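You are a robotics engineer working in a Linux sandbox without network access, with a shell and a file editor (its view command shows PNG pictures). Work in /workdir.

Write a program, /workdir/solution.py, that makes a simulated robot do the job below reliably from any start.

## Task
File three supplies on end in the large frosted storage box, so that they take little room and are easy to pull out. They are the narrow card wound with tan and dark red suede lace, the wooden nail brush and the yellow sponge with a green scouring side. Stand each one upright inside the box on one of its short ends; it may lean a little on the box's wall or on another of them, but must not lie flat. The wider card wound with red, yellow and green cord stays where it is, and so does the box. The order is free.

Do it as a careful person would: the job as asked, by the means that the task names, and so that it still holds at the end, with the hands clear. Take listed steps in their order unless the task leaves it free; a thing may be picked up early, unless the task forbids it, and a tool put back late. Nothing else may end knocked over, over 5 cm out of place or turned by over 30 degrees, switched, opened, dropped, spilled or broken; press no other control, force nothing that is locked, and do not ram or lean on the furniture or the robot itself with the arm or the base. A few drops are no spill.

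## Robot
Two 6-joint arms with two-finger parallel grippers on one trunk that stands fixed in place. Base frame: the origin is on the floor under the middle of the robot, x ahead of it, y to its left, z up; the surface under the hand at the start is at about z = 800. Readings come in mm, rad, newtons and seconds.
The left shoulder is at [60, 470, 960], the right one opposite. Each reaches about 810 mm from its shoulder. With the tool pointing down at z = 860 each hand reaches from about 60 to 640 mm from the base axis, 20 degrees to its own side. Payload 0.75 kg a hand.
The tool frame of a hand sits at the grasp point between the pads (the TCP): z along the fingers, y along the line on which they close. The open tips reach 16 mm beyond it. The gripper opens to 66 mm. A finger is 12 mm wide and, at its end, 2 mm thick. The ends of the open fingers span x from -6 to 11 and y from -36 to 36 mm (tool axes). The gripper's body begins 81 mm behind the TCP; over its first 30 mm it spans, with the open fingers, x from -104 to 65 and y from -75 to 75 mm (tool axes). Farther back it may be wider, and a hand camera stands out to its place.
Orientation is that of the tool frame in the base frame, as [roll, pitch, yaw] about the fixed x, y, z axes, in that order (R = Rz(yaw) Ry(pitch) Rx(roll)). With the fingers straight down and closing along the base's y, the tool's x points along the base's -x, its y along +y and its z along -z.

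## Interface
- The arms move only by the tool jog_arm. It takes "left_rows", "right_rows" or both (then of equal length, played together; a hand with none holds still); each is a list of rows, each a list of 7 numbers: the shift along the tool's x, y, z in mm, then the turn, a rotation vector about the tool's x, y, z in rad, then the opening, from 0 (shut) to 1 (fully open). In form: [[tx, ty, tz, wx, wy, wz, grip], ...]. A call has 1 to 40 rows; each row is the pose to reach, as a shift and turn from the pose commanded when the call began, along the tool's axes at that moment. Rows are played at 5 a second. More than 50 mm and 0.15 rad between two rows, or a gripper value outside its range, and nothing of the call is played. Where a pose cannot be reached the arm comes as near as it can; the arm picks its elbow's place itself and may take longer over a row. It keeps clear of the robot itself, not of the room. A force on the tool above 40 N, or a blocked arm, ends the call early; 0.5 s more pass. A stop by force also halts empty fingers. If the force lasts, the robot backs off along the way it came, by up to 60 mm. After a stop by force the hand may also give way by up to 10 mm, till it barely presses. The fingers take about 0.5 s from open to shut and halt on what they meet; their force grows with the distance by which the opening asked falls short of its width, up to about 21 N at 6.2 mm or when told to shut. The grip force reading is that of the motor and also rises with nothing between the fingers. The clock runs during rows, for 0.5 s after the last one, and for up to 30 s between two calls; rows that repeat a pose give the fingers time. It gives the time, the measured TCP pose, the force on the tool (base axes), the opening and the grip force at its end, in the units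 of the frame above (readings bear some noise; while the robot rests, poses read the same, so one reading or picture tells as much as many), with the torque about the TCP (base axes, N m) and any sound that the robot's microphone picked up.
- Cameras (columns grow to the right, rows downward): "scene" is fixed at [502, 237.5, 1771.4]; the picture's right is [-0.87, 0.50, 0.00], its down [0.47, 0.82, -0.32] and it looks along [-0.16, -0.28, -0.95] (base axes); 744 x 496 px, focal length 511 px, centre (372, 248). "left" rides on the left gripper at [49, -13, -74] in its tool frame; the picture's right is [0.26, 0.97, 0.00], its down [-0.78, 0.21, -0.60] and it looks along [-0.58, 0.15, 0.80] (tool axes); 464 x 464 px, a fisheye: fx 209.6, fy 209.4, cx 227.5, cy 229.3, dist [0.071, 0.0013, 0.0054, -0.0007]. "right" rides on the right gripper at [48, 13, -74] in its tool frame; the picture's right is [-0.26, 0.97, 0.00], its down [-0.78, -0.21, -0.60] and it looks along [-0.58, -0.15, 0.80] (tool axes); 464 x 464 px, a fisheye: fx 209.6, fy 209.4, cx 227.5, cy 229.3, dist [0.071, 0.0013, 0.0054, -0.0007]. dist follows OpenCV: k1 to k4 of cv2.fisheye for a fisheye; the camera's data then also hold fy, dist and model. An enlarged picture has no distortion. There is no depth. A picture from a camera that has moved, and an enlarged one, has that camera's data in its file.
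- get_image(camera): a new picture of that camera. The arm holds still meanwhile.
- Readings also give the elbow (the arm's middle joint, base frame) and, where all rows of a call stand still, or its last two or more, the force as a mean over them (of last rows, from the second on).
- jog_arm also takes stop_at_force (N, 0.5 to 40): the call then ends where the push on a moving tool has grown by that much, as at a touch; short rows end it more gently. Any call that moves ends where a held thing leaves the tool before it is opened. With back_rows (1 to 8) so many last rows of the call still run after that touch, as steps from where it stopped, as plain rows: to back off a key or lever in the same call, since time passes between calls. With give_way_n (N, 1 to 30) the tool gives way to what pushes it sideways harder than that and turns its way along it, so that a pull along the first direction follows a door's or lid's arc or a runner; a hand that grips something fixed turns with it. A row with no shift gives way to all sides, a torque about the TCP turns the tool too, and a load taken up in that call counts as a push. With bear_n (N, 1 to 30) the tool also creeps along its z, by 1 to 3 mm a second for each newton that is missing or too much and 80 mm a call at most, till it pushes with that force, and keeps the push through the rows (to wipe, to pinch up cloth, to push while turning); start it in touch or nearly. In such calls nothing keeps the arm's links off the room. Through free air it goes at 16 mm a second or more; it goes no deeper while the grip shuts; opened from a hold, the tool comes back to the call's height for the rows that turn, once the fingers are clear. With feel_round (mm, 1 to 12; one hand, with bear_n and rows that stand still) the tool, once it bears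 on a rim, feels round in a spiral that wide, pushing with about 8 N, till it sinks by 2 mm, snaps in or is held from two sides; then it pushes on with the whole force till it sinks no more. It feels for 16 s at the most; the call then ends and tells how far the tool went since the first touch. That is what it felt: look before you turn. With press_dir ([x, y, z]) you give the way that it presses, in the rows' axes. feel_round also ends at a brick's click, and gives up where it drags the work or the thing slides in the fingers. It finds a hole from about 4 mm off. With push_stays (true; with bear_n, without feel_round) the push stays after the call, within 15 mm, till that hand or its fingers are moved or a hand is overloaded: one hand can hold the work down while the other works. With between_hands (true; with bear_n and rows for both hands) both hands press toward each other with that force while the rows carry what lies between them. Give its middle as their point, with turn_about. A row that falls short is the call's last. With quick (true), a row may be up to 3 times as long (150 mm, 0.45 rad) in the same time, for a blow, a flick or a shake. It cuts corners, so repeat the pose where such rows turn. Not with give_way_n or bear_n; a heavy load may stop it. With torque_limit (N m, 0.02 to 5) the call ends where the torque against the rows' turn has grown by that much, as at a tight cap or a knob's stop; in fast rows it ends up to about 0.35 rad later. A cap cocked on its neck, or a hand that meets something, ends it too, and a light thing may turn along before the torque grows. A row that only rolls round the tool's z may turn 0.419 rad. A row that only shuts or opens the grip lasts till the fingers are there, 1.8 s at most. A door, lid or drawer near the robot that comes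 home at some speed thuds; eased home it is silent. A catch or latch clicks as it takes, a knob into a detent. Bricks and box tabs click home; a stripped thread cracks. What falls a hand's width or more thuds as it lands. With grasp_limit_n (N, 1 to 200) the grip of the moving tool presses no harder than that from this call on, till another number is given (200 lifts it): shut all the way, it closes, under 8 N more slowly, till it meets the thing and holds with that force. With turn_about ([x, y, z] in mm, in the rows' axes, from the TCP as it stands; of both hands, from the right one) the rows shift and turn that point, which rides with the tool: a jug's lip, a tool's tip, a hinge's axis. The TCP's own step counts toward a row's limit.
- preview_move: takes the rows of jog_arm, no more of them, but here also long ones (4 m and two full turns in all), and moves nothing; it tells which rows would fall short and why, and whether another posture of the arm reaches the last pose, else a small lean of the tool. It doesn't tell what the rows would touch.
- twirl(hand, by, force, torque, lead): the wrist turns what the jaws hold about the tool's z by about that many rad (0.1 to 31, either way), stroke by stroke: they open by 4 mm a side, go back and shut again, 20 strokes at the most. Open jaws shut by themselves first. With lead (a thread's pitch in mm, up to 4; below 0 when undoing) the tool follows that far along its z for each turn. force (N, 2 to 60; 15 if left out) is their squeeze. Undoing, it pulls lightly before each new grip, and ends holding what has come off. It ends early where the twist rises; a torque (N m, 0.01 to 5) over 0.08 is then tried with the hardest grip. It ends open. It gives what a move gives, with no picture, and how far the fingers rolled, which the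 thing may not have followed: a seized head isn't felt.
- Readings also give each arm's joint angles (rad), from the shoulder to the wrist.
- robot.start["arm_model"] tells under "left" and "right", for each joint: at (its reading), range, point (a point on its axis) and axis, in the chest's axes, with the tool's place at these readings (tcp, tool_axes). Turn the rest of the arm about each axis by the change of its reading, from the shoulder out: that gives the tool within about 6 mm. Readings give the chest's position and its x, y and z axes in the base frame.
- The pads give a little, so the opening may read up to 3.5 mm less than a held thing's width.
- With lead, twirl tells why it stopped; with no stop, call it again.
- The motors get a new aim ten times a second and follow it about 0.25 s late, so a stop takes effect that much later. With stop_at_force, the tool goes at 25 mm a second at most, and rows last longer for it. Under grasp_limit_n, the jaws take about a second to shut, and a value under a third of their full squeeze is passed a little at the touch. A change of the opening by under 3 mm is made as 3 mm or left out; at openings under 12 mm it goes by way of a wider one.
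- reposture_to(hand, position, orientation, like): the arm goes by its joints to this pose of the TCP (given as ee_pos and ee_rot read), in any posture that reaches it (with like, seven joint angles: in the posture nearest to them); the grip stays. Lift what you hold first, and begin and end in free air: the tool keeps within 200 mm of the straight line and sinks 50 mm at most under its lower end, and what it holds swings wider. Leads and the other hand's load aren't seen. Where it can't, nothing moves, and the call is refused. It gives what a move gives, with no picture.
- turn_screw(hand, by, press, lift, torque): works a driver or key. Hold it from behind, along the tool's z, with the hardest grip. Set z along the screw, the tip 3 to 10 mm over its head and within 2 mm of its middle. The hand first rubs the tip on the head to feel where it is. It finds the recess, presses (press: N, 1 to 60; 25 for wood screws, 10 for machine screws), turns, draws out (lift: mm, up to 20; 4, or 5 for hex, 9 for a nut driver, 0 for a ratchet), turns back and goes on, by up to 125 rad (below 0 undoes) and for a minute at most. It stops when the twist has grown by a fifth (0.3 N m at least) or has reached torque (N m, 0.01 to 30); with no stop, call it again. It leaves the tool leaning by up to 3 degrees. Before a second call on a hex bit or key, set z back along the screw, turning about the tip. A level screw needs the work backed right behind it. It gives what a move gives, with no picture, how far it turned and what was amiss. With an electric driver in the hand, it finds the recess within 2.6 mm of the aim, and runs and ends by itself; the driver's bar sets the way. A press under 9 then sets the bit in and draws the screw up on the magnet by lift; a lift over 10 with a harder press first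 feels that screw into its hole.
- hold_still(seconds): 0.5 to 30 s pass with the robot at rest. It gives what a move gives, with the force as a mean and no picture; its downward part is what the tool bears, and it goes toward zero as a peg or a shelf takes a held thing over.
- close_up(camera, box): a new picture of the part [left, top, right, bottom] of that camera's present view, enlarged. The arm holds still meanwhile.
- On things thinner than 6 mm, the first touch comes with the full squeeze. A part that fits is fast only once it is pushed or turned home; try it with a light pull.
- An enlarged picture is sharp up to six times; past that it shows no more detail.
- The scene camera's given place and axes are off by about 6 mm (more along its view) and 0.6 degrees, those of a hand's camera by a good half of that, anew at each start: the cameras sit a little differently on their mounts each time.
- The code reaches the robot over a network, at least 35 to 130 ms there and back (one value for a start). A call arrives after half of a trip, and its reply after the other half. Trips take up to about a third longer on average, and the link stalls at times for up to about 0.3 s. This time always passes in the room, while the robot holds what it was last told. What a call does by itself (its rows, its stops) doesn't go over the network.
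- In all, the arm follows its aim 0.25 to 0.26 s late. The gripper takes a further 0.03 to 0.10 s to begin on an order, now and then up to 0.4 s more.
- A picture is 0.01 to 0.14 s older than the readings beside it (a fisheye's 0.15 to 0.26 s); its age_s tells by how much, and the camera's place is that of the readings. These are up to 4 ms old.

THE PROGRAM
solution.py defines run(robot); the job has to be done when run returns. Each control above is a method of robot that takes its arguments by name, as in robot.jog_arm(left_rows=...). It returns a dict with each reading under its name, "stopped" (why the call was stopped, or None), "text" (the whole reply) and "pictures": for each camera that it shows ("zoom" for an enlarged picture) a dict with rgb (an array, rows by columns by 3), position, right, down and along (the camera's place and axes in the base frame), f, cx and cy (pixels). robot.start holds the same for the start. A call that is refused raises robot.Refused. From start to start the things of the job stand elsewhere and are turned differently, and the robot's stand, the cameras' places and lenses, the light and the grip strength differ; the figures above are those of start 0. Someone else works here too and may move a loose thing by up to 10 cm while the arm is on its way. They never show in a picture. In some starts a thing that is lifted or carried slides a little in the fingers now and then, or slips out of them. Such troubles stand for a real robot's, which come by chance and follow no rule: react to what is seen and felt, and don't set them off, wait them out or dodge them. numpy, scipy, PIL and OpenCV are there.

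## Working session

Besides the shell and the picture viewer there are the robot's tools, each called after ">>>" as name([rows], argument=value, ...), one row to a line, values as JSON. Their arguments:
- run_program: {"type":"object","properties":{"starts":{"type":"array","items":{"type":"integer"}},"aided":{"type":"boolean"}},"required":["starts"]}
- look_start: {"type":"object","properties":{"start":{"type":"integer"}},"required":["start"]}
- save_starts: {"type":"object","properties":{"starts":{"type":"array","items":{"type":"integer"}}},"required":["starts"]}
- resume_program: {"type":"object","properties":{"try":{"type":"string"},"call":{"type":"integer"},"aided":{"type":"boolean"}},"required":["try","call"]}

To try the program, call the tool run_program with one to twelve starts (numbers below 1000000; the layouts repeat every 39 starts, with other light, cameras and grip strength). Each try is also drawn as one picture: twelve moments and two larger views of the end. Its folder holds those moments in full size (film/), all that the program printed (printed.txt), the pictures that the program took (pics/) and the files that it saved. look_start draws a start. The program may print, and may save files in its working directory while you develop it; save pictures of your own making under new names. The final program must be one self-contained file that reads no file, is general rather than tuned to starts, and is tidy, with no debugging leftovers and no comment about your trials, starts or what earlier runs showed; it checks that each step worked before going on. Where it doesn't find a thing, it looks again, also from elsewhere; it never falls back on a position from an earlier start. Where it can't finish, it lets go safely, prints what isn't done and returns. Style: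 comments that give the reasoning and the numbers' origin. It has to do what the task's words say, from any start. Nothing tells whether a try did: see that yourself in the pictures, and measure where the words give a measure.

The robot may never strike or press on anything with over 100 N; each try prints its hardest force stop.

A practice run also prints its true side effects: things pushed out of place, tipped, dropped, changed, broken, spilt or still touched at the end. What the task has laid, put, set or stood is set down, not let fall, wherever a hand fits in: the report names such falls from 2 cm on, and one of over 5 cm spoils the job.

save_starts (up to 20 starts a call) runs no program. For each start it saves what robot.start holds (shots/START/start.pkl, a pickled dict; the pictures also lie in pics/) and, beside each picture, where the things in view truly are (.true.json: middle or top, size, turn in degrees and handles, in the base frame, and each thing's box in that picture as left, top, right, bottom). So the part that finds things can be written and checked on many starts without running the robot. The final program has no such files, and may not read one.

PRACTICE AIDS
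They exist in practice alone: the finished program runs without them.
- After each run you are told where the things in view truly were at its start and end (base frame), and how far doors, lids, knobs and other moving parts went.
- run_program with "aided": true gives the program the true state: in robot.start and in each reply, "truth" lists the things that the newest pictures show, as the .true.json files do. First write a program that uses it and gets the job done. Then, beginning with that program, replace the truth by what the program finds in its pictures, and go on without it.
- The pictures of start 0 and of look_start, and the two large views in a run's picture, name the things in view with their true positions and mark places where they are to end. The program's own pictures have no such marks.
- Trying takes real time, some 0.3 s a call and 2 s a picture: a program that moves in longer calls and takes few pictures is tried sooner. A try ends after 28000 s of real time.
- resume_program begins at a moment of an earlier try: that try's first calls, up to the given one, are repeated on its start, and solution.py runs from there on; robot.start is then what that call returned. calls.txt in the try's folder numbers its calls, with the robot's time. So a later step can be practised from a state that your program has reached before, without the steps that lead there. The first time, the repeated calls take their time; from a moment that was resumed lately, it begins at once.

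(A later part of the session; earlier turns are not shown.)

View /workdir/runs/040_start313/film.png

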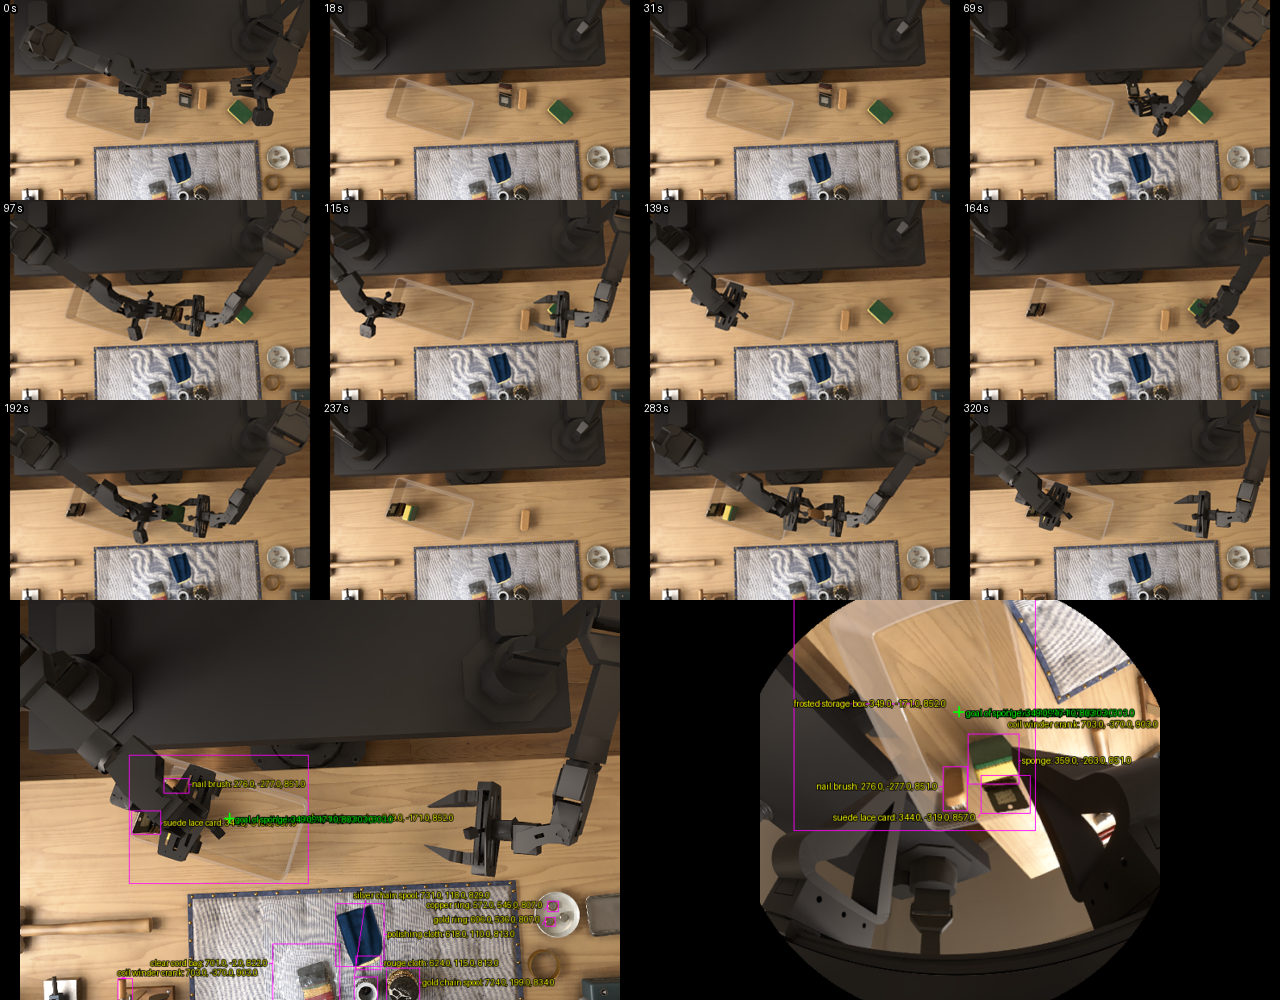

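View /workdir/runs/040_start312/film.png

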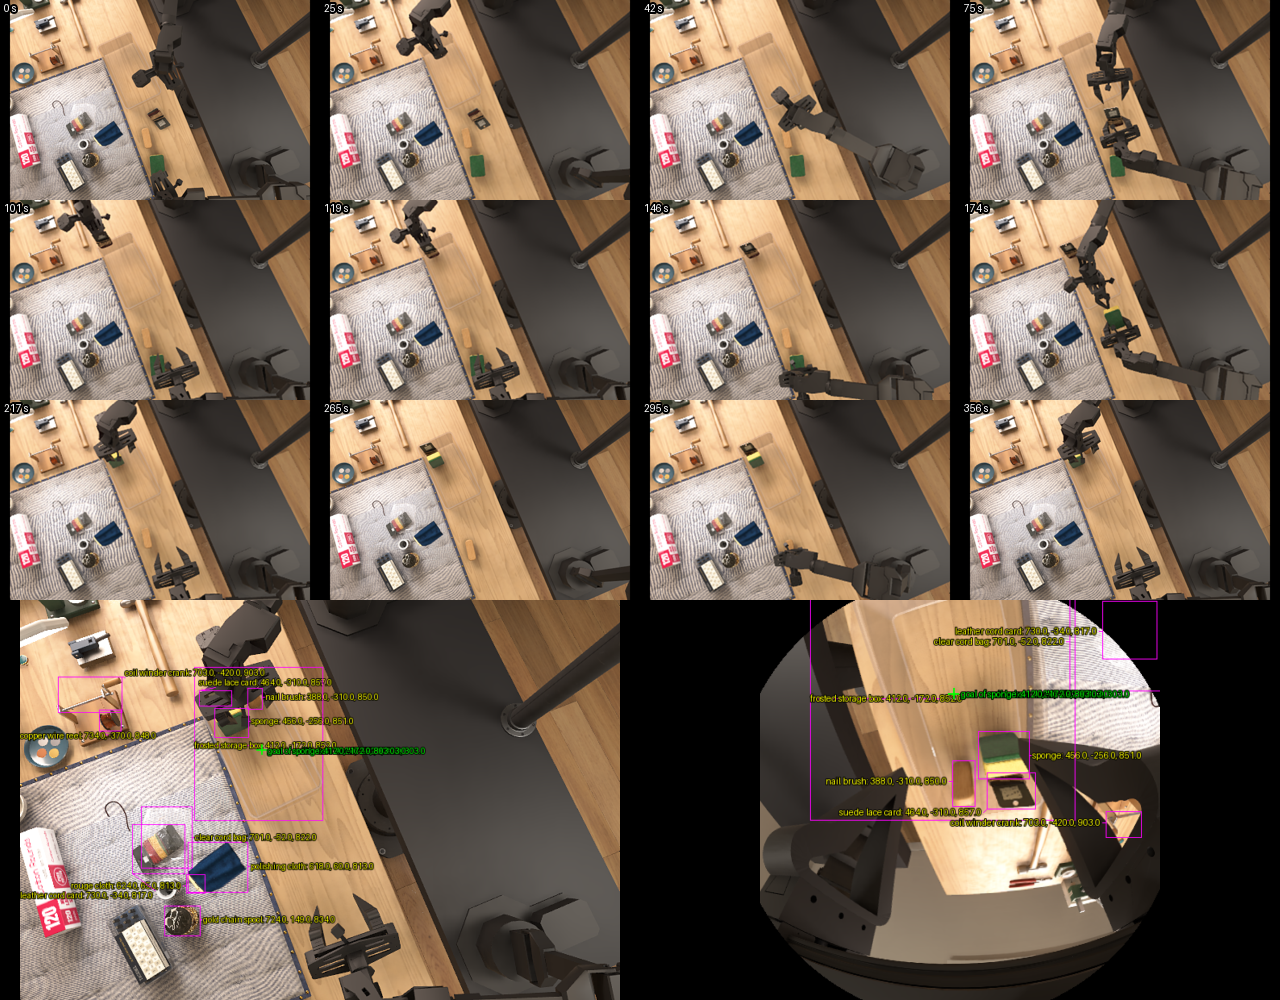

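>>> run_program(starts=[324,325,326,327,328,329,330,331,332,333,334,335])

```text
start 324: the program ran to its end; ended at 331 s after 166 calls; force stops 0; side effects: none; picture: runs/041_start324/film.png
truly, at the start (base frame, mm): suede lace card middle [455.0, 120.0, 812.0], turned -157.0 degrees; frosted storage box top [400.0, -175.0, 803.0], turned 67.0 degrees; nail brush middle [333.0, 300.0, 817.0], turned 112.0 degrees; sponge middle [465.0, 417.0, 816.0]; frosted storage box middle [400.0, -175.0, 852.0], turned 67.0 degrees; polishing cloth middle [668.0, 160.0, 813.0], its own corners [[730.0, 145.0, 811.0], [712.0, 206.0, 815.0], [599.0, 193.0, 811.0], [621.0, 111.0, 811.0]], 46% lying open; rouge cloth middle [674.0, 165.0, 813.0], its own corners [[740.0, 152.0, 813.0], [720.0, 206.0, 813.0], [611.0, 177.0, 814.0], [625.0, 122.0, 813.0]], 100% lying open; copper ring middle [622.0, 595.0, 807.0], turned -90.0 degrees; ring dish middle [640.0, 600.0, 808.0], turned -90.0 degrees; gold ring middle [656.0, 586.0, 807.0], turned -90.0 degrees; clear cord bag middle [751.0, 48.0, 822.0]; silver ring middle [648.0, 618.0, 807.0], turned -90.0 degrees
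truly, at the end (base frame, mm): suede lace card middle [387.0, -323.0, 857.0], turned 157.0 degrees; frosted storage box top [400.0, -175.0, 803.0], turned 67.0 degrees; nail brush middle [319.0, -278.0, 851.0], turned -116.0 degrees; sponge middle [403.0, -271.0, 851.0]; frosted storage box middle [400.0, -175.0, 852.0], turned 67.0 degrees; polishing cloth middle [668.0, 160.0, 813.0], its own corners [[730.0, 145.0, 811.0], [712.0, 206.0, 815.0], [599.0, 193.0, 811.0], [621.0, 111.0, 811.0]], 46% lying open; rouge cloth middle [674.0, 165.0, 813.0], its own corners [[740.0, 152.0, 813.0], [720.0, 206.0, 813.0], [611.0, 177.0, 814.0], [625.0, 122.0, 813.0]], 100% lying open; copper wire reel middle [784.0, -270.0, 848.0], turned to 0.0 degrees (shut 0.0, open 360.0); gold chain spool middle [774.0, 249.0, 834.0], turned -90.0 degrees
truly, parts that move: spray bottle trigger turns from 0 (shut) to 20 (open) degrees: -0 at the start, -0 to -0 on the way, -0 at the end; coil winder crank turns from 0 (shut) to 360 (open) degrees: 0 at the start, 0 to 0 on the way, 0 at the end; copper wire reel turns from 0 (shut) to 360 (open) degrees: 0 at the start, 0 to 0 on the way, 0 at the end; punch guide turns from 0 (shut) to 100 (open) degrees: -0 at the start, -0 to -0 on the way, -0 at the end; punch case lid turns from 0 (shut) to 105 (open) degrees: -0 at the start, -0 to -0 on the way, -0 at the end; ultrasonic cleaner start key slides from 0 (shut) to 2 (open) mm: -0 at the start, -0 to -0 on the way, -0 at the end
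suede lace card: stands in the box
sponge: stands in the box
nail brush: stands in the box

start 325: the program ran to its end; ended at 301 s after 161 calls; force stops 0; side effects: none; picture: runs/041_start325/film.png
truly, at the start (base frame, mm): suede lace card middle [392.0, 126.0, 812.0], turned 102.0 degrees; frosted storage box top [408.0, -116.0, 803.0], turned -91.0 degrees; nail brush middle [367.0, 424.0, 817.0], turned -10.0 degrees; sponge middle [495.0, 316.0, 816.0]; frosted storage box middle [408.0, -116.0, 852.0], turned -91.0 degrees
truly, at the end (base frame, mm): suede lace card middle [439.0, -258.0, 857.0], turned 178.0 degrees; frosted storage box top [408.0, -116.0, 803.0], turned -91.0 degrees; nail brush middle [370.0, -251.0, 850.0], turned 89.0 degrees; sponge middle [444.0, -197.0, 851.0]; frosted storage box middle [408.0, -116.0, 852.0], turned -91.0 degrees; polishing cloth middle [668.0, 160.0, 813.0], its own corners [[730.0, 145.0, 811.0], [712.0, 206.0, 815.0], [599.0, 193.0, 811.0], [621.0, 111.0, 811.0]], 46% lying open; clear cord bag middle [751.0, 48.0, 822.0]
truly, parts that move: spray bottle trigger turns from 0 (shut) to 20 (open) degrees: -0 at the start, -0 to -0 on the way, -0 at the end; coil winder crank turns from 0 (shut) to 360 (open) degrees: 0 at the start, 0 to 0 on the way, 0 at the end; copper wire reel turns from 0 (shut) to 360 (open) degrees: 0 at the start, 0 to 0 on the way, 0 at the end; punch guide turns from 0 (shut) to 100 (open) degrees: -0 at the start, -0 to -0 on the way, -0 at the end; punch case lid turns from 0 (shut) to 105 (open) degrees: -0 at the start, -0 to -0 on the way, -0 at the end
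suede lace card: stands in the box
sponge: stands in the box
nail brush: stands in the box

start 326: the program ran to its end; ended at 353 s after 188 calls; force stops 0; side effects: none; picture: runs/041_start326/film.png
truly, at the start (base frame, mm): suede lace card middle [341.0, 52.0, 812.0], turned 45.0 degrees; frosted storage box top [375.0, -288.0, 803.0], turned -83.0 degrees; nail brush middle [411.0, 369.0, 817.0], turned -5.0 degrees; sponge middle [433.0, 193.0, 816.0]; frosted storage box middle [375.0, -288.0, 852.0], turned -83.0 degrees; polishing cloth middle [668.0, 60.0, 813.0], its own corners [[730.0, 45.0, 811.0], [712.0, 106.0, 815.0], [599.0, 93.0, 811.0], [621.0, 11.0, 811.0]], 46% lying open; rouge cloth middle [674.0, 65.0, 813.0], its own corners [[739.0, 52.0, 813.0], [720.0, 106.0, 813.0], [611.0, 77.0, 814.0], [625.0, 22.0, 813.0]], 100% lying open; copper ring middle [622.0, 495.0, 807.0], turned -90.0 degrees; gold ring middle [656.0, 486.0, 807.0], turned -90.0 degrees; ring dish middle [640.0, 500.0, 808.0], turned -90.0 degrees; silver ring middle [648.0, 518.0, 807.0], turned -90.0 degrees; gold chain spool middle [774.0, 149.0, 834.0], turned -90.0 degrees
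truly, at the end (base frame, mm): suede lace card middle [435.0, -424.0, 857.0], turned -173.0 degrees; frosted storage box top [375.0, -288.0, 803.0], turned -83.0 degrees; nail brush middle [358.0, -427.0, 850.0], turned 97.0 degrees; sponge middle [426.0, -368.0, 851.0]; frosted storage box middle [375.0, -288.0, 852.0], turned -83.0 degrees; polishing cloth middle [668.0, 60.0, 813.0], its own corners [[730.0, 45.0, 811.0], [712.0, 106.0, 815.0], [599.0, 93.0, 811.0], [621.0, 11.0, 811.0]], 46% lying open; rouge cloth middle [674.0, 65.0, 813.0], its own corners [[739.0, 52.0, 813.0], [720.0, 106.0, 813.0], [611.0, 77.0, 814.0], [625.0, 22.0, 813.0]], 100% lying open; coil winder crank middle [753.0, -420.0, 903.0], turned to 0.0 degrees (shut 0.0, open 360.0); copper ring middle [622.0, 495.0, 807.0], turned -90.0 degrees; gold ring middle [656.0, 486.0, 807.0], turned -90.0 degrees; ring dish middle [640.0, 500.0, 808.0], turned -90.0 degrees
truly, parts that move: spray bottle trigger turns from 0 (shut) to 20 (open) degrees: -0 at the start, -0 to -0 on the way, -0 at the end; coil winder crank turns from 0 (shut) to 360 (open) degrees: 0 at the start, 0 to 0 on the way, 0 at the end; copper wire reel turns from 0 (shut) to 360 (open) degrees: 0 at the start, 0 to 0 on the way, 0 at the end; punch guide turns from 0 (shut) to 100 (open) degrees: -0 at the start, -0 to -0 on the way, -0 at the end
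nail brush: the left hand does not see it where it should be
suede lace card: stands in the box
sponge: stands in the box
nail brush: stands in the box

start 327: the program ran to its end; ended at 374 s after 193 calls; force stops 0; side effects: none; picture: runs/041_start327/film.png
truly, at the start (base frame, mm): suede lace card middle [341.0, 181.0, 812.0], turned 48.0 degrees; frosted storage box top [372.0, -68.0, 803.0], turned -82.0 degrees; nail brush middle [360.0, 450.0, 817.0], turned -24.0 degrees; sponge middle [402.0, 340.0, 816.0]; frosted storage box middle [372.0, -68.0, 852.0], turned -82.0 degrees; polishing cloth middle [618.0, 160.0, 813.0], its own corners [[680.0, 145.0, 811.0], [662.0, 206.0, 815.0], [549.0, 193.0, 811.0], [571.0, 111.0, 811.0]], 46% lying open; clear cord bag middle [701.0, 48.0, 822.0]
truly, at the end (base frame, mm): suede lace card middle [438.0, -201.0, 857.0], turned -173.0 degrees; frosted storage box top [372.0, -68.0, 803.0], turned -82.0 degrees; nail brush middle [356.0, -207.0, 850.0], turned 98.0 degrees; sponge middle [420.0, -148.0, 851.0]; frosted storage box middle [372.0, -68.0, 852.0], turned -82.0 degrees; polishing cloth middle [618.0, 160.0, 813.0], its own corners [[680.0, 145.0, 811.0], [662.0, 206.0, 815.0], [549.0, 193.0, 811.0], [571.0, 111.0, 811.0]], 46% lying open; clear cord bag middle [701.0, 48.0, 822.0]; leather cord card middle [730.0, 66.0, 817.0], turned -90.0 degrees
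truly, parts that move: spray bottle trigger turns from 0 (shut) to 20 (open) degrees: -0 at the start, -0 to -0 on the way, -0 at the end; coil winder crank turns from 0 (shut) to 360 (open) degrees: 0 at the start, 0 to 0 on the way, 0 at the end; copper wire reel turns from 0 (shut) to 360 (open) degrees: 0 at the start, 0 to 0 on the way, 0 at the end; punch guide turns from 0 (shut) to 100 (open) degrees: -0 at the start, -0 to -0 on the way, -0 at the end; ultrasonic cleaner start key slides from 0 (shut) to 2 (open) mm: -0 at the start, -0 to -0 on the way, -0 at the end
nail brush: the left hand does not see it where it should be
suede lace card: stands in the box
sponge: stands in the box
nail brush: stands in the box

start 328: the program ran to its end; ended at 310 s after 167 calls; force stops 0; side effects: none; picture: runs/041_start328/film.png
truly, at the start (base frame, mm): suede lace card middle [310.0, 19.0, 812.0], turned 112.0 degrees; frosted storage box top [325.0, -274.0, 803.0], turned 103.0 degrees; nail brush middle [234.0, 214.0, 817.0], turned 97.0 degrees; sponge middle [330.0, 169.0, 816.0]; frosted storage box middle [325.0, -274.0, 852.0], turned 103.0 degrees; polishing cloth middle [568.0, 60.0, 813.0], its own corners [[630.0, 45.0, 811.0], [612.0, 106.0, 815.0], [499.0, 93.0, 811.0], [521.0, 11.0, 811.0]], 46% lying open; rouge cloth middle [574.0, 65.0, 813.0], its own corners [[639.0, 52.0, 813.0], [620.0, 106.0, 813.0], [511.0, 77.0, 814.0], [525.0, 22.0, 813.0]], 100% lying open; gold chain spool middle [674.0, 149.0, 834.0], turned -90.0 degrees; silver chain spool middle [681.0, 68.0, 829.0], turned -90.0 degrees; clear cord bag middle [651.0, -52.0, 822.0]; leather cord card middle [680.0, -35.0, 817.0], turned -90.0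 degrees; gold ring middle [556.0, 486.0, 807.0], turned -90.0 degrees; ring dish middle [540.0, 500.0, 808.0], turned -90.0 degrees; punch case lid middle [776.0, 164.0, 857.0], turned to -0.0 degrees (shut 0.0, open 105.0); letter punch middle [767.0, 101.0, 836.0], turned -79.0 degrees; silver ring middle [548.0, 518.0, 807.0], turned -90.0 degrees
truly, at the end (base frame, mm): suede lace card middle [398.0, -402.0, 857.0], turned -166.0 degrees; frosted storage box top [325.0, -274.0, 803.0], turned 103.0 degrees; nail brush middle [325.0, -413.0, 850.0], turned -77.0 degrees; sponge middle [380.0, -347.0, 851.0]; frosted storage box middle [325.0, -274.0, 852.0], turned 103.0 degrees; polishing cloth middle [568.0, 60.0, 813.0], its own corners [[630.0, 45.0, 811.0], [612.0, 106.0, 815.0], [499.0, 93.0, 811.0], [521.0, 11.0, 811.0]], 46% lying open; rouge cloth middle [574.0, 65.0, 813.0], its own corners [[639.0, 52.0, 813.0], [620.0, 106.0, 813.0], [511.0, 77.0, 814.0], [525.0, 22.0, 813.0]], 100% lying open; coil winder crank middle [653.0, -420.0, 903.0], turned to 0.0 degrees (shut 0.0, open 360.0); gold chain spool middle [674.0, 149.0, 834.0], turned -90.0 degrees; ring dish middle [540.0, 500.0, 808.0], turned -90.0 degrees; silver chain spool middle [681.0, 68.0, 829.0], turned -90.0 degrees; copper wire reel middle [684.0, -370.0, 848.0], turned to 0.0 degrees (shut 0.0, open 360.0); brass bangle middle [650.0, 465.0, 808.0], turned -90.0 degrees; clear cord bag middle [651.0, -52.0, 822.0]; punch case lid middle [776.0, 164.0, 857.0], turned to -0.0 degrees (shut 0.0, open 105.0)
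truly, parts that move: punch case lid turns from 0 (shut) to 105 (open) degrees: -0 at the start, -0 to -0 on the way, -0 at the end; spray bottle trigger turns from 0 (shut) to 20 (open) degrees: -0 at the start, -0 to -0 on the way, -0 at the end; hole press ram slides from 0 (shut) to 28 (open) mm: 0 at the start, 0 to 0 on the way, 0 at the end; coil winder crank turns from 0 (shut) to 360 (open) degrees: 0 at the start, 0 to 0 on the way, 0 at the end; copper wire reel turns from 0 (shut) to 360 (open) degrees: 0 at the start, 0 to 0 on the way, 0 at the end; punch guide turns from 0 (shut) to 100 (open) degrees: -0 at the start, -0 to -0 on the way, -0 at the end
suede lace card: stands in the box
sponge: stands in the box
nail brush: stands in the box

start 329: the program ran to its end; ended at 307 s after 166 calls; force stops 0; side effects: none; picture: runs/041_start329/film.png
truly, at the start (base frame, mm): suede lace card middle [313.0, 95.0, 812.0], turned 33.0 degrees; frosted storage box top [386.0, -182.0, 803.0], turned -80.0 degrees; nail brush middle [421.0, 251.0, 817.0], turned 24.0 degrees; sponge middle [387.0, 390.0, 816.0]; frosted storage box middle [386.0, -182.0, 852.0], turned -80.0 degrees; polishing cloth middle [618.0, 60.0, 813.0], its own corners [[680.0, 45.0, 811.0], [662.0, 106.0, 815.0], [549.0, 93.0, 811.0], [571.0, 11.0, 811.0]], 46% lying open; rouge cloth middle [624.0, 65.0, 813.0], its own corners [[689.0, 52.0, 813.0], [670.0, 106.0, 813.0], [561.0, 77.0, 814.0], [575.0, 22.0, 813.0]], 100% lying open; ring dish middle [590.0, 500.0, 808.0], turned -90.0 degrees; gold ring middle [606.0, 486.0, 807.0], turned -90.0 degrees; clear cord bag middle [701.0, -52.0, 822.0]
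truly, at the end (base frame, mm): suede lace card middle [449.0, -315.0, 857.0], turned -170.0 degrees; frosted storage box top [386.0, -182.0, 803.0], turned -80.0 degrees; nail brush middle [376.0, -320.0, 850.0], turned 100.0 degrees; sponge middle [439.0, -259.0, 851.0]; frosted storage box middle [386.0, -182.0, 852.0], turned -80.0 degrees; polishing cloth middle [618.0, 60.0, 813.0], its own corners [[680.0, 45.0, 811.0], [662.0, 106.0, 815.0], [549.0, 93.0, 811.0], [571.0, 11.0, 811.0]], 46% lying open; rouge cloth middle [624.0, 65.0, 813.0], its own corners [[689.0, 52.0, 813.0], [670.0, 106.0, 813.0], [561.0, 77.0, 814.0], [575.0, 22.0, 813.0]], 100% lying open; clear cord bag middle [701.0, -52.0, 822.0]; coil winder crank middle [703.0, -420.0, 903.0], turned to 0.0 degrees (shut 0.0, open 360.0); gold chain spool middle [724.0, 149.0, 834.0], turned -90.0 degrees; ring dish middle [590.0, 500.0, 808.0], turned -90.0 degrees; leather cord card middle [730.0, -34.0, 817.0], turned -90.0 degrees; copper wire reel middle [734.0, -370.0, 848.0], turned to 0.0 degrees (shut 0.0, open 360.0); silver chain spool middle [731.0, 68.0, 829.0], turned -90.0 degrees
truly, parts that move: spray bottle trigger turns from 0 (shut) to 20 (open) degrees: -0 at the start, -0 to -0 on the way, -0 at the end; coil winder crank turns from 0 (shut) to 360 (open) degrees: 0 at the start, 0 to 0 on the way, 0 at the end; copper wire reel turns from 0 (shut) to 360 (open) degrees: 0 at the start, 0 to 0 on the way, 0 at the end; punch guide turns from 0 (shut) to 100 (open) degrees: -0 at the start, -0 to -0 on the way, -0 at the end; ultrasonic cleaner start key slides from 0 (shut) to 2 (open) mm: -0 at the start, -0 to -0 on the way, -0 at the end; punch case lid turns from 0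 (shut) to 105 (open) degrees: -0 at the start, -0 to -0 on the way, -0 at the end
suede lace card: stands in the box
sponge: stands in the box
nail brush: stands in the box

start 330: the program ran to its end; ended at 302 s after 166 calls; force stops 0; side effects: none; picture: runs/041_start330/film.png
truly, at the start (base frame, mm): suede lace card middle [331.0, 78.0, 812.0], turned 79.0 degrees; frosted storage box top [337.0, -266.0, 803.0], turned -105.0 degrees; nail brush middle [446.0, 236.0, 817.0], turned 144.0 degrees; sponge middle [372.0, 349.0, 816.0]; frosted storage box middle [337.0, -266.0, 852.0], turned -105.0 degrees; polishing cloth middle [618.0, 60.0, 813.0], its own corners [[680.0, 45.0, 811.0], [662.0, 106.0, 815.0], [549.0, 93.0, 811.0], [571.0, 11.0, 811.0]], 46% lying open; rouge cloth middle [624.0, 65.0, 813.0], its own corners [[689.0, 52.0, 813.0], [670.0, 106.0, 813.0], [561.0, 77.0, 814.0], [575.0, 22.0, 813.0]], 100% lying open; clear cord bag middle [701.0, -52.0, 822.0]; copper ring middle [572.0, 495.0, 807.0], turned -90.0 degrees; leather cord card middle [730.0, -34.0, 817.0], turned -90.0 degrees; ring dish middle [590.0, 500.0, 808.0], turned -90.0 degrees; silver ring middle [598.0, 518.0, 807.0], turned -90.0 degrees; gold chain spool middle [724.0, 149.0, 834.0], turned -90.0 degrees; silver chain spool middle [731.0, 68.0, 829.0], turned -90.0 degrees
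truly, at the end (base frame, mm): suede lace card middle [334.0, -417.0, 857.0], turned 162.0 degrees; frosted storage box top [336.0, -269.0, 803.0], turned -106.0 degrees; nail brush middle [266.0, -390.0, 850.0], turned -106.0 degrees; sponge middle [351.0, -359.0, 851.0]; frosted storage box middle [336.0, -269.0, 852.0], turned -106.0 degrees; polishing cloth middle [618.0, 60.0, 813.0], its own corners [[680.0, 45.0, 811.0], [662.0, 106.0, 815.0], [549.0, 93.0, 811.0], [571.0, 11.0, 811.0]], 46% lying open; rouge cloth middle [624.0, 65.0, 813.0], its own corners [[689.0, 52.0, 813.0], [670.0, 106.0, 813.0], [561.0, 77.0, 814.0], [575.0, 22.0, 813.0]], 100% lying open; copper ring middle [572.0, 495.0, 807.0], turned -90.0 degrees; gold chain spool middle [724.0, 149.0, 834.0], turned -90.0 degrees; gold ring middle [606.0, 486.0, 807.0], turned -90.0 degrees; ring dish middle [590.0, 500.0, 808.0], turned -90.0 degrees
truly, parts that move: spray bottle trigger turns from 0 (shut) to 20 (open) degrees: -0 at the start, -0 to -0 on the way, -0 at the end; coil winder crank turns from 0 (shut) to 360 (open) degrees: 0 at the start, 0 to 0 on the way, 0 at the end; copper wire reel turns from 0 (shut) to 360 (open) degrees: 0 at the start, 0 to 0 on the way, 0 at the end; punch guide turns from 0 (shut) to 100 (open) degrees: -0 at the start, -0 to -0 on the way, -0 at the end; ultrasonic cleaner start key slides from 0 (shut) to 2 (open) mm: -0 at the start, -0 to -0 on the way, -0 at the end; punch case lid turns from 0 (shut) to 105 (open) degrees: -0 at the start, -0 to -0 on the way, -0 at the end
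suede lace card: stands in the box
sponge: stands in the box
nail brush: stands in the box

start 331: the program ran to its end; ended at 300 s after 162 calls; force stops 0; side effects: none; picture: runs/041_start331/film.png
truly, at the start (base frame, mm): suede lace card middle [280.0, 229.0, 812.0], turned 26.0 degrees; frosted storage box top [304.0, -133.0, 803.0], turned -73.0 degrees; nail brush middle [281.0, 370.0, 817.0], turned -15.0 degrees; sponge middle [407.0, 372.0, 816.0]; coil winder crank middle [653.0, -420.0, 903.0], turned to 0.0 degrees (shut 0.0, open 360.0); hammer middle [525.0, -550.0, 816.0], turned -90.0 degrees; copper wire reel middle [684.0, -370.0, 848.0], turned to 0.0 degrees (shut 0.0, open 360.0); punch guide middle [685.0, -595.0, 836.0], turned to -0.0 degrees (shut 0.0, open 100.0); ring dish middle [540.0, 500.0, 808.0], turned -90.0 degrees; stamping jig middle [680.0, -595.0, 821.0], turned -90.0 degrees; frosted storage box middle [304.0, -133.0, 852.0], turned -73.0 degrees; spray bottle trigger middle [515.0, 812.0, 1025.0], turned to -0.0 degrees (shut 0.0, open 20.0); hole press lever middle [731.0, -717.0, 983.0], turned to -0.0 degrees (shut 0.0, open 123.0); silver display tray middle [545.0, 635.0, 804.0], turned -86.0 degrees; spray bottle middle [515.0, 775.0, 935.0], turned -90.0 degrees; brass bangle middle [650.0, 465.0, 808.0], turned -90.0 degrees
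truly, at the end (base frame, mm): suede lace card middle [389.0, -253.0, 857.0], turned -164.0 degrees; frosted storage box top [304.0, -133.0, 803.0], turned -73.0 degrees; nail brush middle [309.0, -272.0, 850.0], turned 107.0 degrees; sponge middle [360.0, -205.0, 851.0]; frosted storage box middle [304.0, -133.0, 852.0], turned -73.0 degrees; polishing cloth middle [568.0, 60.0, 813.0], its own corners [[630.0, 45.0, 811.0], [612.0, 106.0, 815.0], [499.0, 93.0, 811.0], [521.0, 11.0, 811.0]], 46% lying open; rouge cloth middle [574.0, 65.0, 813.0], its own corners [[639.0, 52.0, 813.0], [620.0, 106.0, 813.0], [511.0, 77.0, 814.0], [525.0, 22.0, 813.0]], 100% lying open; gold chain spool middle [674.0, 149.0, 834.0], turned -90.0 degrees; silver chain spool middle [681.0, 68.0, 829.0], turned -90.0 degrees; clear cord bag middle [651.0, -52.0, 822.0]; leather cord card middle [680.0, -34.0, 817.0], turned -90.0 degrees
truly, parts that move: coil winder crank turns from 0 (shut) to 360 (open) degrees: 0 at the start, 0 to 0 on the way, 0 at the end; copper wire reel turns from 0 (shut) to 360 (open) degrees: 0 at the start, 0 to 0 on the way, 0 at the end; punch guide turns from 0 (shut) to 100 (open) degrees: -0 at the start, -0 to -0 on the way, -0 at the end; spray bottle trigger turns from 0 (shut) to 20 (open) degrees: -0 at the start, -0 to -0 on the way, -0 at the end; hole press lever turns from 0 (shut) to 123 (open) degrees: -0 at the start, -0 to -0 on the way, -0 at the end; hole press ram slides from 0 (shut) to 28 (open) mm: 0 at the start, 0 to 0 on the way, 0 at the end; punch case lid turns from 0 (shut) to 105 (open) degrees: -0 at the start, -0 to -0 on the way, -0 at the end
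suede lace card: stands in the box
sponge: stands in the box
nail brush: stands in the box

start 332: the program ran to its end; ended at 314 s after 168 calls; force stops 0; side effects: none; picture: runs/041_start332/film.png
truly, at the start (base frame, mm): suede lace card middle [515.0, 121.0, 812.0], turned 173.0 degrees; frosted storage box top [450.0, -150.0, 803.0], turned -78.0 degrees; nail brush middle [458.0, 244.0, 817.0], turned 16.0 degrees; sponge middle [420.0, 383.0, 816.0]; frosted storage box middle [450.0, -150.0, 852.0], turned -78.0 degrees; polishing cloth middle [668.0, 110.0, 813.0], its own corners [[730.0, 95.0, 811.0], [712.0, 156.0, 815.0], [599.0, 143.0, 811.0], [621.0, 61.0, 811.0]], 46% lying open; copper ring middle [622.0, 545.0, 807.0], turned -90.0 degrees; ring dish middle [640.0, 550.0, 808.0], turned -90.0 degrees; gold ring middle [656.0, 536.0, 807.0], turned -90.0 degrees; clear cord bag middle [751.0, -2.0, 822.0]; silver ring middle [648.0, 568.0, 807.0], turned -90.0 degrees
truly, at the end (base frame, mm): suede lace card middle [525.0, -279.0, 857.0], turned -169.0 degrees; frosted storage box top [450.0, -150.0, 803.0], turned -78.0 degrees; nail brush middle [444.0, -289.0, 850.0], turned 102.0 degrees; sponge middle [508.0, -226.0, 851.0]; frosted storage box middle [450.0, -150.0, 852.0], turned -78.0 degrees; polishing cloth middle [668.0, 110.0, 813.0], its own corners [[730.0, 95.0, 811.0], [712.0, 156.0, 815.0], [599.0, 143.0, 811.0], [621.0, 61.0, 811.0]], 46% lying open; rouge cloth middle [674.0, 115.0, 813.0], its own corners [[739.0, 102.0, 813.0], [720.0, 156.0, 813.0], [611.0, 127.0, 814.0], [625.0, 72.0, 813.0]], 100% lying open; coil winder crank middle [753.0, -370.0, 903.0], turned to 0.0 degrees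 (shut 0.0, open 360.0); clear cord bag middle [751.0, -2.0, 822.0]; copper wire reel middle [784.0, -320.0, 848.0], turned to 0.0 degrees (shut 0.0, open 360.0); leather cord card middle [780.0, 16.0, 817.0], turned -90.0 degrees
truly, parts that move: spray bottle trigger turns from 0 (shut) to 20 (open) degrees: -0 at the start, -0 to -0 on the way, -0 at the end; coil winder crank turns from 0 (shut) to 360 (open) degrees: 0 at the start, 0 to 0 on the way, 0 at the end; copper wire reel turns from 0 (shut) to 360 (open) degrees: 0 at the start, 0 to 0 on the way, 0 at the end; punch case lid turns from 0 (shut) to 105 (open) degrees: -0 at the start, -0 to -0 on the way, -0 at the end; punch guide turns from 0 (shut) to 100 (open) degrees: -0 at the start, -0 to -0 on the way, -0 at the end; ultrasonic cleaner start key slides from 0 (shut) to 2 (open) mm: -0 at the start, -0 to -0 on the way, -0 at the end
suede lace card: stands in the box
sponge: stands in the box
nail brush: stands in the box

start 333: the program ran to its end; ended at 338 s after 184 calls; force stops 0; side effects: none; picture: runs/041_start333/film.png
truly, at the start (base frame, mm): suede lace card middle [301.0, 168.0, 812.0], turned 77.0 degrees; frosted storage box top [370.0, -164.0, 803.0], turned -109.0 degrees; nail brush middle [271.0, 396.0, 817.0], turned 96.0 degrees; sponge middle [462.0, 420.0, 816.0]; hammer middle [575.0, -500.0, 816.0], turned -90.0 degrees; coil winder crank middle [703.0, -370.0, 903.0], turned to 0.0 degrees (shut 0.0, open 360.0); frosted storage box middle [370.0, -164.0, 852.0], turned -109.0 degrees; copper ring middle [572.0, 545.0, 807.0], turned -90.0 degrees; ring dish middle [590.0, 550.0, 808.0], turned -90.0 degrees; gold ring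 middle [606.0, 536.0, 807.0], turned -90.0 degrees; silver ring middle [598.0, 568.0, 807.0], turned -90.0 degrees; punch guide middle [735.0, -545.0, 836.0], turned to -0.0 degrees (shut 0.0, open 100.0); stamping jig middle [730.0, -545.0, 821.0], turned -90.0 degrees; hole press ram middle [720.0, -700.0, 921.0], slid to 0.0 (shut 0.0, open 28.0); copper wire reel middle [734.0, -320.0, 848.0], turned to 0.0 degrees (shut 0.0, open 360.0); pliers middle [591.0, -773.0, 808.0], turned 0.0 degrees
truly, at the end (base frame, mm): suede lace card middle [363.0, -310.0, 857.0], turned 161.0 degrees; frosted storage box top [370.0, -164.0, 803.0], turned -109.0 degrees; nail brush middle [290.0, -280.0, 850.0], turned -108.0 degrees; sponge middle [380.0, -258.0, 851.0]; frosted storage box middle [370.0, -164.0, 852.0], turned -109.0 degrees; polishing cloth middle [618.0, 110.0, 813.0], its own corners [[680.0, 95.0, 811.0], [662.0, 156.0, 815.0], [549.0, 143.0, 811.0], [571.0, 61.0, 811.0]], 46% lying open; rouge cloth middle [624.0, 115.0, 813.0], its own corners [[689.0, 102.0, 813.0], [670.0, 156.0, 813.0], [561.0, 127.0, 814.0], [575.0, 72.0, 813.0]], 100% lying open; gold chain spool middle [724.0, 199.0, 834.0], turned -90.0 degrees; coil winder crank middle [703.0, -370.0, 903.0], turned to 0.0 degrees (shut 0.0, open 360.0); clear cord bag middle [701.0, -2.0, 822.0]; silver chain spool middle [731.0, 118.0, 829.0], turned -90.0 degrees; copper ring middle [572.0, 545.0, 807.0], turned -90.0 degrees; copper wire reel middle [734.0, -320.0, 848.0], turned to 0.0 degrees (shut 0.0, open 360.0)
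truly, parts that move: coil winder crank turns from 0 (shut) to 360 (open) degrees: 0 at the start, 0 to 0 on the way, 0 at the end; punch guide turns from 0 (shut) to 100 (open) degrees: -0 at the start, -0 to -0 on the way, -0 at the end; hole press ram slides from 0 (shut) to 28 (open) mm: 0 at the start, 0 to 0 on the way, 0 at the end; copper wire reel turns from 0 (shut) to 360 (open) degrees: 0 at the start, 0 to 0 on the way, 0 at the end; spray bottle trigger turns from 0 (shut) to 20 (open) degrees: -0 at the start, -0 to -0 on the way, -0 at the end
nail brush: the left hand does not see it where it should be
suede lace card: stands in the box
sponge: stands in the box
nail brush: stands in the box

start 334: the program ran to its end; ended at 302 s after 165 calls; force stops 0; side effects: none; picture: runs/041_start334/film.png
truly, at the start (base frame, mm): suede lace card middle [324.0, 145.0, 812.0], turned 160.0 degrees; frosted storage box top [368.0, -167.0, 803.0], turned -100.0 degrees; nail brush middle [295.0, 348.0, 817.0], turned 108.0 degrees; sponge middle [428.0, 328.0, 816.0]; frosted storage box middle [368.0, -167.0, 852.0], turned -100.0 degrees; polishing cloth middle [618.0, 160.0, 813.0], its own corners [[680.0, 145.0, 811.0], [662.0, 206.0, 815.0], [549.0, 193.0, 811.0], [571.0, 111.0, 811.0]], 46% lying open; rouge cloth middle [624.0, 165.0, 813.0], its own corners [[689.0, 152.0, 813.0], [670.0, 206.0, 813.0], [561.0, 177.0, 814.0], [575.0, 122.0, 813.0]], 100% lying open; clear cord bag middle [701.0, 48.0, 822.0]
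truly, at the end (base frame, mm): suede lace card middle [390.0, -314.0, 857.0], turned 170.0 degrees; frosted storage box top [368.0, -167.0, 803.0], turned -100.0 degrees; nail brush middle [312.0, -293.0, 850.0], turned 80.0 degrees; sponge middle [389.0, -256.0, 851.0]; frosted storage box middle [368.0, -167.0, 852.0], turned -100.0 degrees; polishing cloth middle [618.0, 160.0, 813.0], its own corners [[680.0, 145.0, 811.0], [662.0, 206.0, 815.0], [549.0, 193.0, 811.0], [571.0, 111.0, 811.0]], 46% lying open; rouge cloth middle [624.0, 165.0, 813.0], its own corners [[689.0, 152.0, 813.0], [670.0, 206.0, 813.0], [561.0, 177.0, 814.0], [575.0, 122.0, 813.0]], 100% lying open; coil winder crank middle [703.0, -320.0, 903.0], turned to 0.0 degrees (shut 0.0, open 360.0); gold chain spool middle [724.0, 249.0, 834.0], turned -90.0 degrees; silver chain spool middle [731.0, 168.0, 829.0], turned -90.0 degrees; copper wire reel middle [734.0, -270.0, 848.0], turned to 0.0 degrees (shut 0.0, open 360.0); clear cord bag middle [701.0, 48.0, 822.0]; leather cord card middle [730.0, 66.0, 817.0], turned -90.0 degrees
truly, parts that move: spray bottle trigger turns from 0 (shut) to 20 (open) degrees: -0 at the start, -0 to -0 on the way, -0 at the end; coil winder crank turns from 0 (shut) to 360 (open) degrees: 0 at the start, 0 to 0 on the way, 0 at the end; copper wire reel turns from 0 (shut) to 360 (open) degrees: 0 at the start, 0 to 0 on the way, 0 at the end; punch guide turns from 0 (shut) to 100 (open) degrees: -0 at the start, -0 to -0 on the way, -0 at the end
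suede lace card: stands in the box
sponge: stands in the box
nail brush: stands in the box

start 335: the program ran to its end; ended at 370 s after 191 calls; force stops 0; side effects: none; picture: runs/041_start335/film.png
truly, at the start (base frame, mm): suede lace card middle [454.0, 76.0, 812.0], turned 7.0 degrees; frosted storage box top [361.0, -280.0, 803.0], turned 88.0 degrees; nail brush middle [259.0, 265.0, 817.0], turned -81.0 degrees; sponge middle [454.0, 353.0, 816.0]; frosted storage box middle [361.0, -280.0, 852.0], turned 88.0 degrees; polishing cloth middle [618.0, 60.0, 813.0], its own corners [[680.0, 45.0, 811.0], [662.0, 106.0, 815.0], [549.0, 93.0, 811.0], [571.0, 11.0, 811.0]], 46% lying open; rouge cloth middle [624.0, 65.0, 813.0], its own corners [[689.0, 52.0, 813.0], [670.0, 106.0, 813.0], [561.0, 77.0, 814.0], [575.0, 22.0, 813.0]], 100% lying open; copper ring middle [572.0, 495.0, 807.0], turned -90.0 degrees; ring dish middle [590.0, 500.0, 808.0], turned -90.0 degrees; gold ring middle [606.0, 486.0, 807.0], turned -90.0 degrees; silver ring middle [598.0, 518.0, 807.0], turned -90.0 degrees; gold chain spool middle [724.0, 149.0, 834.0], turned -90.0 degrees
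truly, at the end (base frame, mm): suede lace card middle [394.0, -425.0, 857.0], turned 178.0 degrees; frosted storage box top [361.0, -280.0, 803.0], turned 88.0 degrees; nail brush middle [321.0, -413.0, 850.0], turned 88.0 degrees; sponge middle [394.0, -370.0, 851.0]; frosted storage box middle [361.0, -280.0, 852.0], turned 88.0 degrees; polishing cloth middle [618.0, 60.0, 813.0], its own corners [[680.0, 45.0, 811.0], [662.0, 106.0, 815.0], [549.0, 93.0, 811.0], [571.0, 11.0, 811.0]], 46% lying open; rouge cloth middle [624.0, 65.0, 813.0], its own corners [[689.0, 52.0, 813.0], [670.0, 106.0, 813.0], [561.0, 77.0, 814.0], [575.0, 22.0, 813.0]], 100% lying open; coil winder crank middle [703.0, -420.0, 903.0], turned to 0.0 degrees (shut 0.0, open 360.0); copper ring middle [572.0, 495.0, 807.0], turned -90.0 degrees; gold ring middle [606.0, 486.0, 807.0], turned -90.0 degrees; gold chain spool middle [724.0, 149.0, 834.0], turned -90.0 degrees; ring dish middle [590.0, 500.0, 808.0], turned -90.0 degrees; copper wire reel middle [734.0, -370.0, 848.0], turned to 0.0 degrees (shut 0.0, open 360.0); silver ring middle [598.0, 518.0, 807.0], turned -90.0 degrees; silver chain spool middle [731.0, 68.0, 829.0], turned -90.0 degrees
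truly, parts that move: spray bottle trigger turns from 0 (shut) to 20 (open) degrees: -0 at the start, -0 to -0 on the way, -0 at the end; coil winder crank turns from 0 (shut) to 360 (open) degrees: 0 at the start, 0 to 0 on the way, 0 at the end; copper wire reel turns from 0 (shut) to 360 (open) degrees: 0 at the start, 0 to 0 on the way, 0 at the end; punch case lid turns from 0 (shut) to 105 (open) degrees: -0 at the start, -0 to -0 on the way, -0 at the end; punch guide turns from 0 (shut) to 100 (open) degrees: -0 at the start, -0 to -0 on the way, -0 at the end; ultrasonic cleaner start key slides from 0 (shut) to 2 (open) mm: -0 at the start, -0 to -0 on the way, -0 at the end
nail brush: the left hand does not see it where it should be
suede lace card: stands in the box
sponge: stands in the box
nail brush: stands in the box
```

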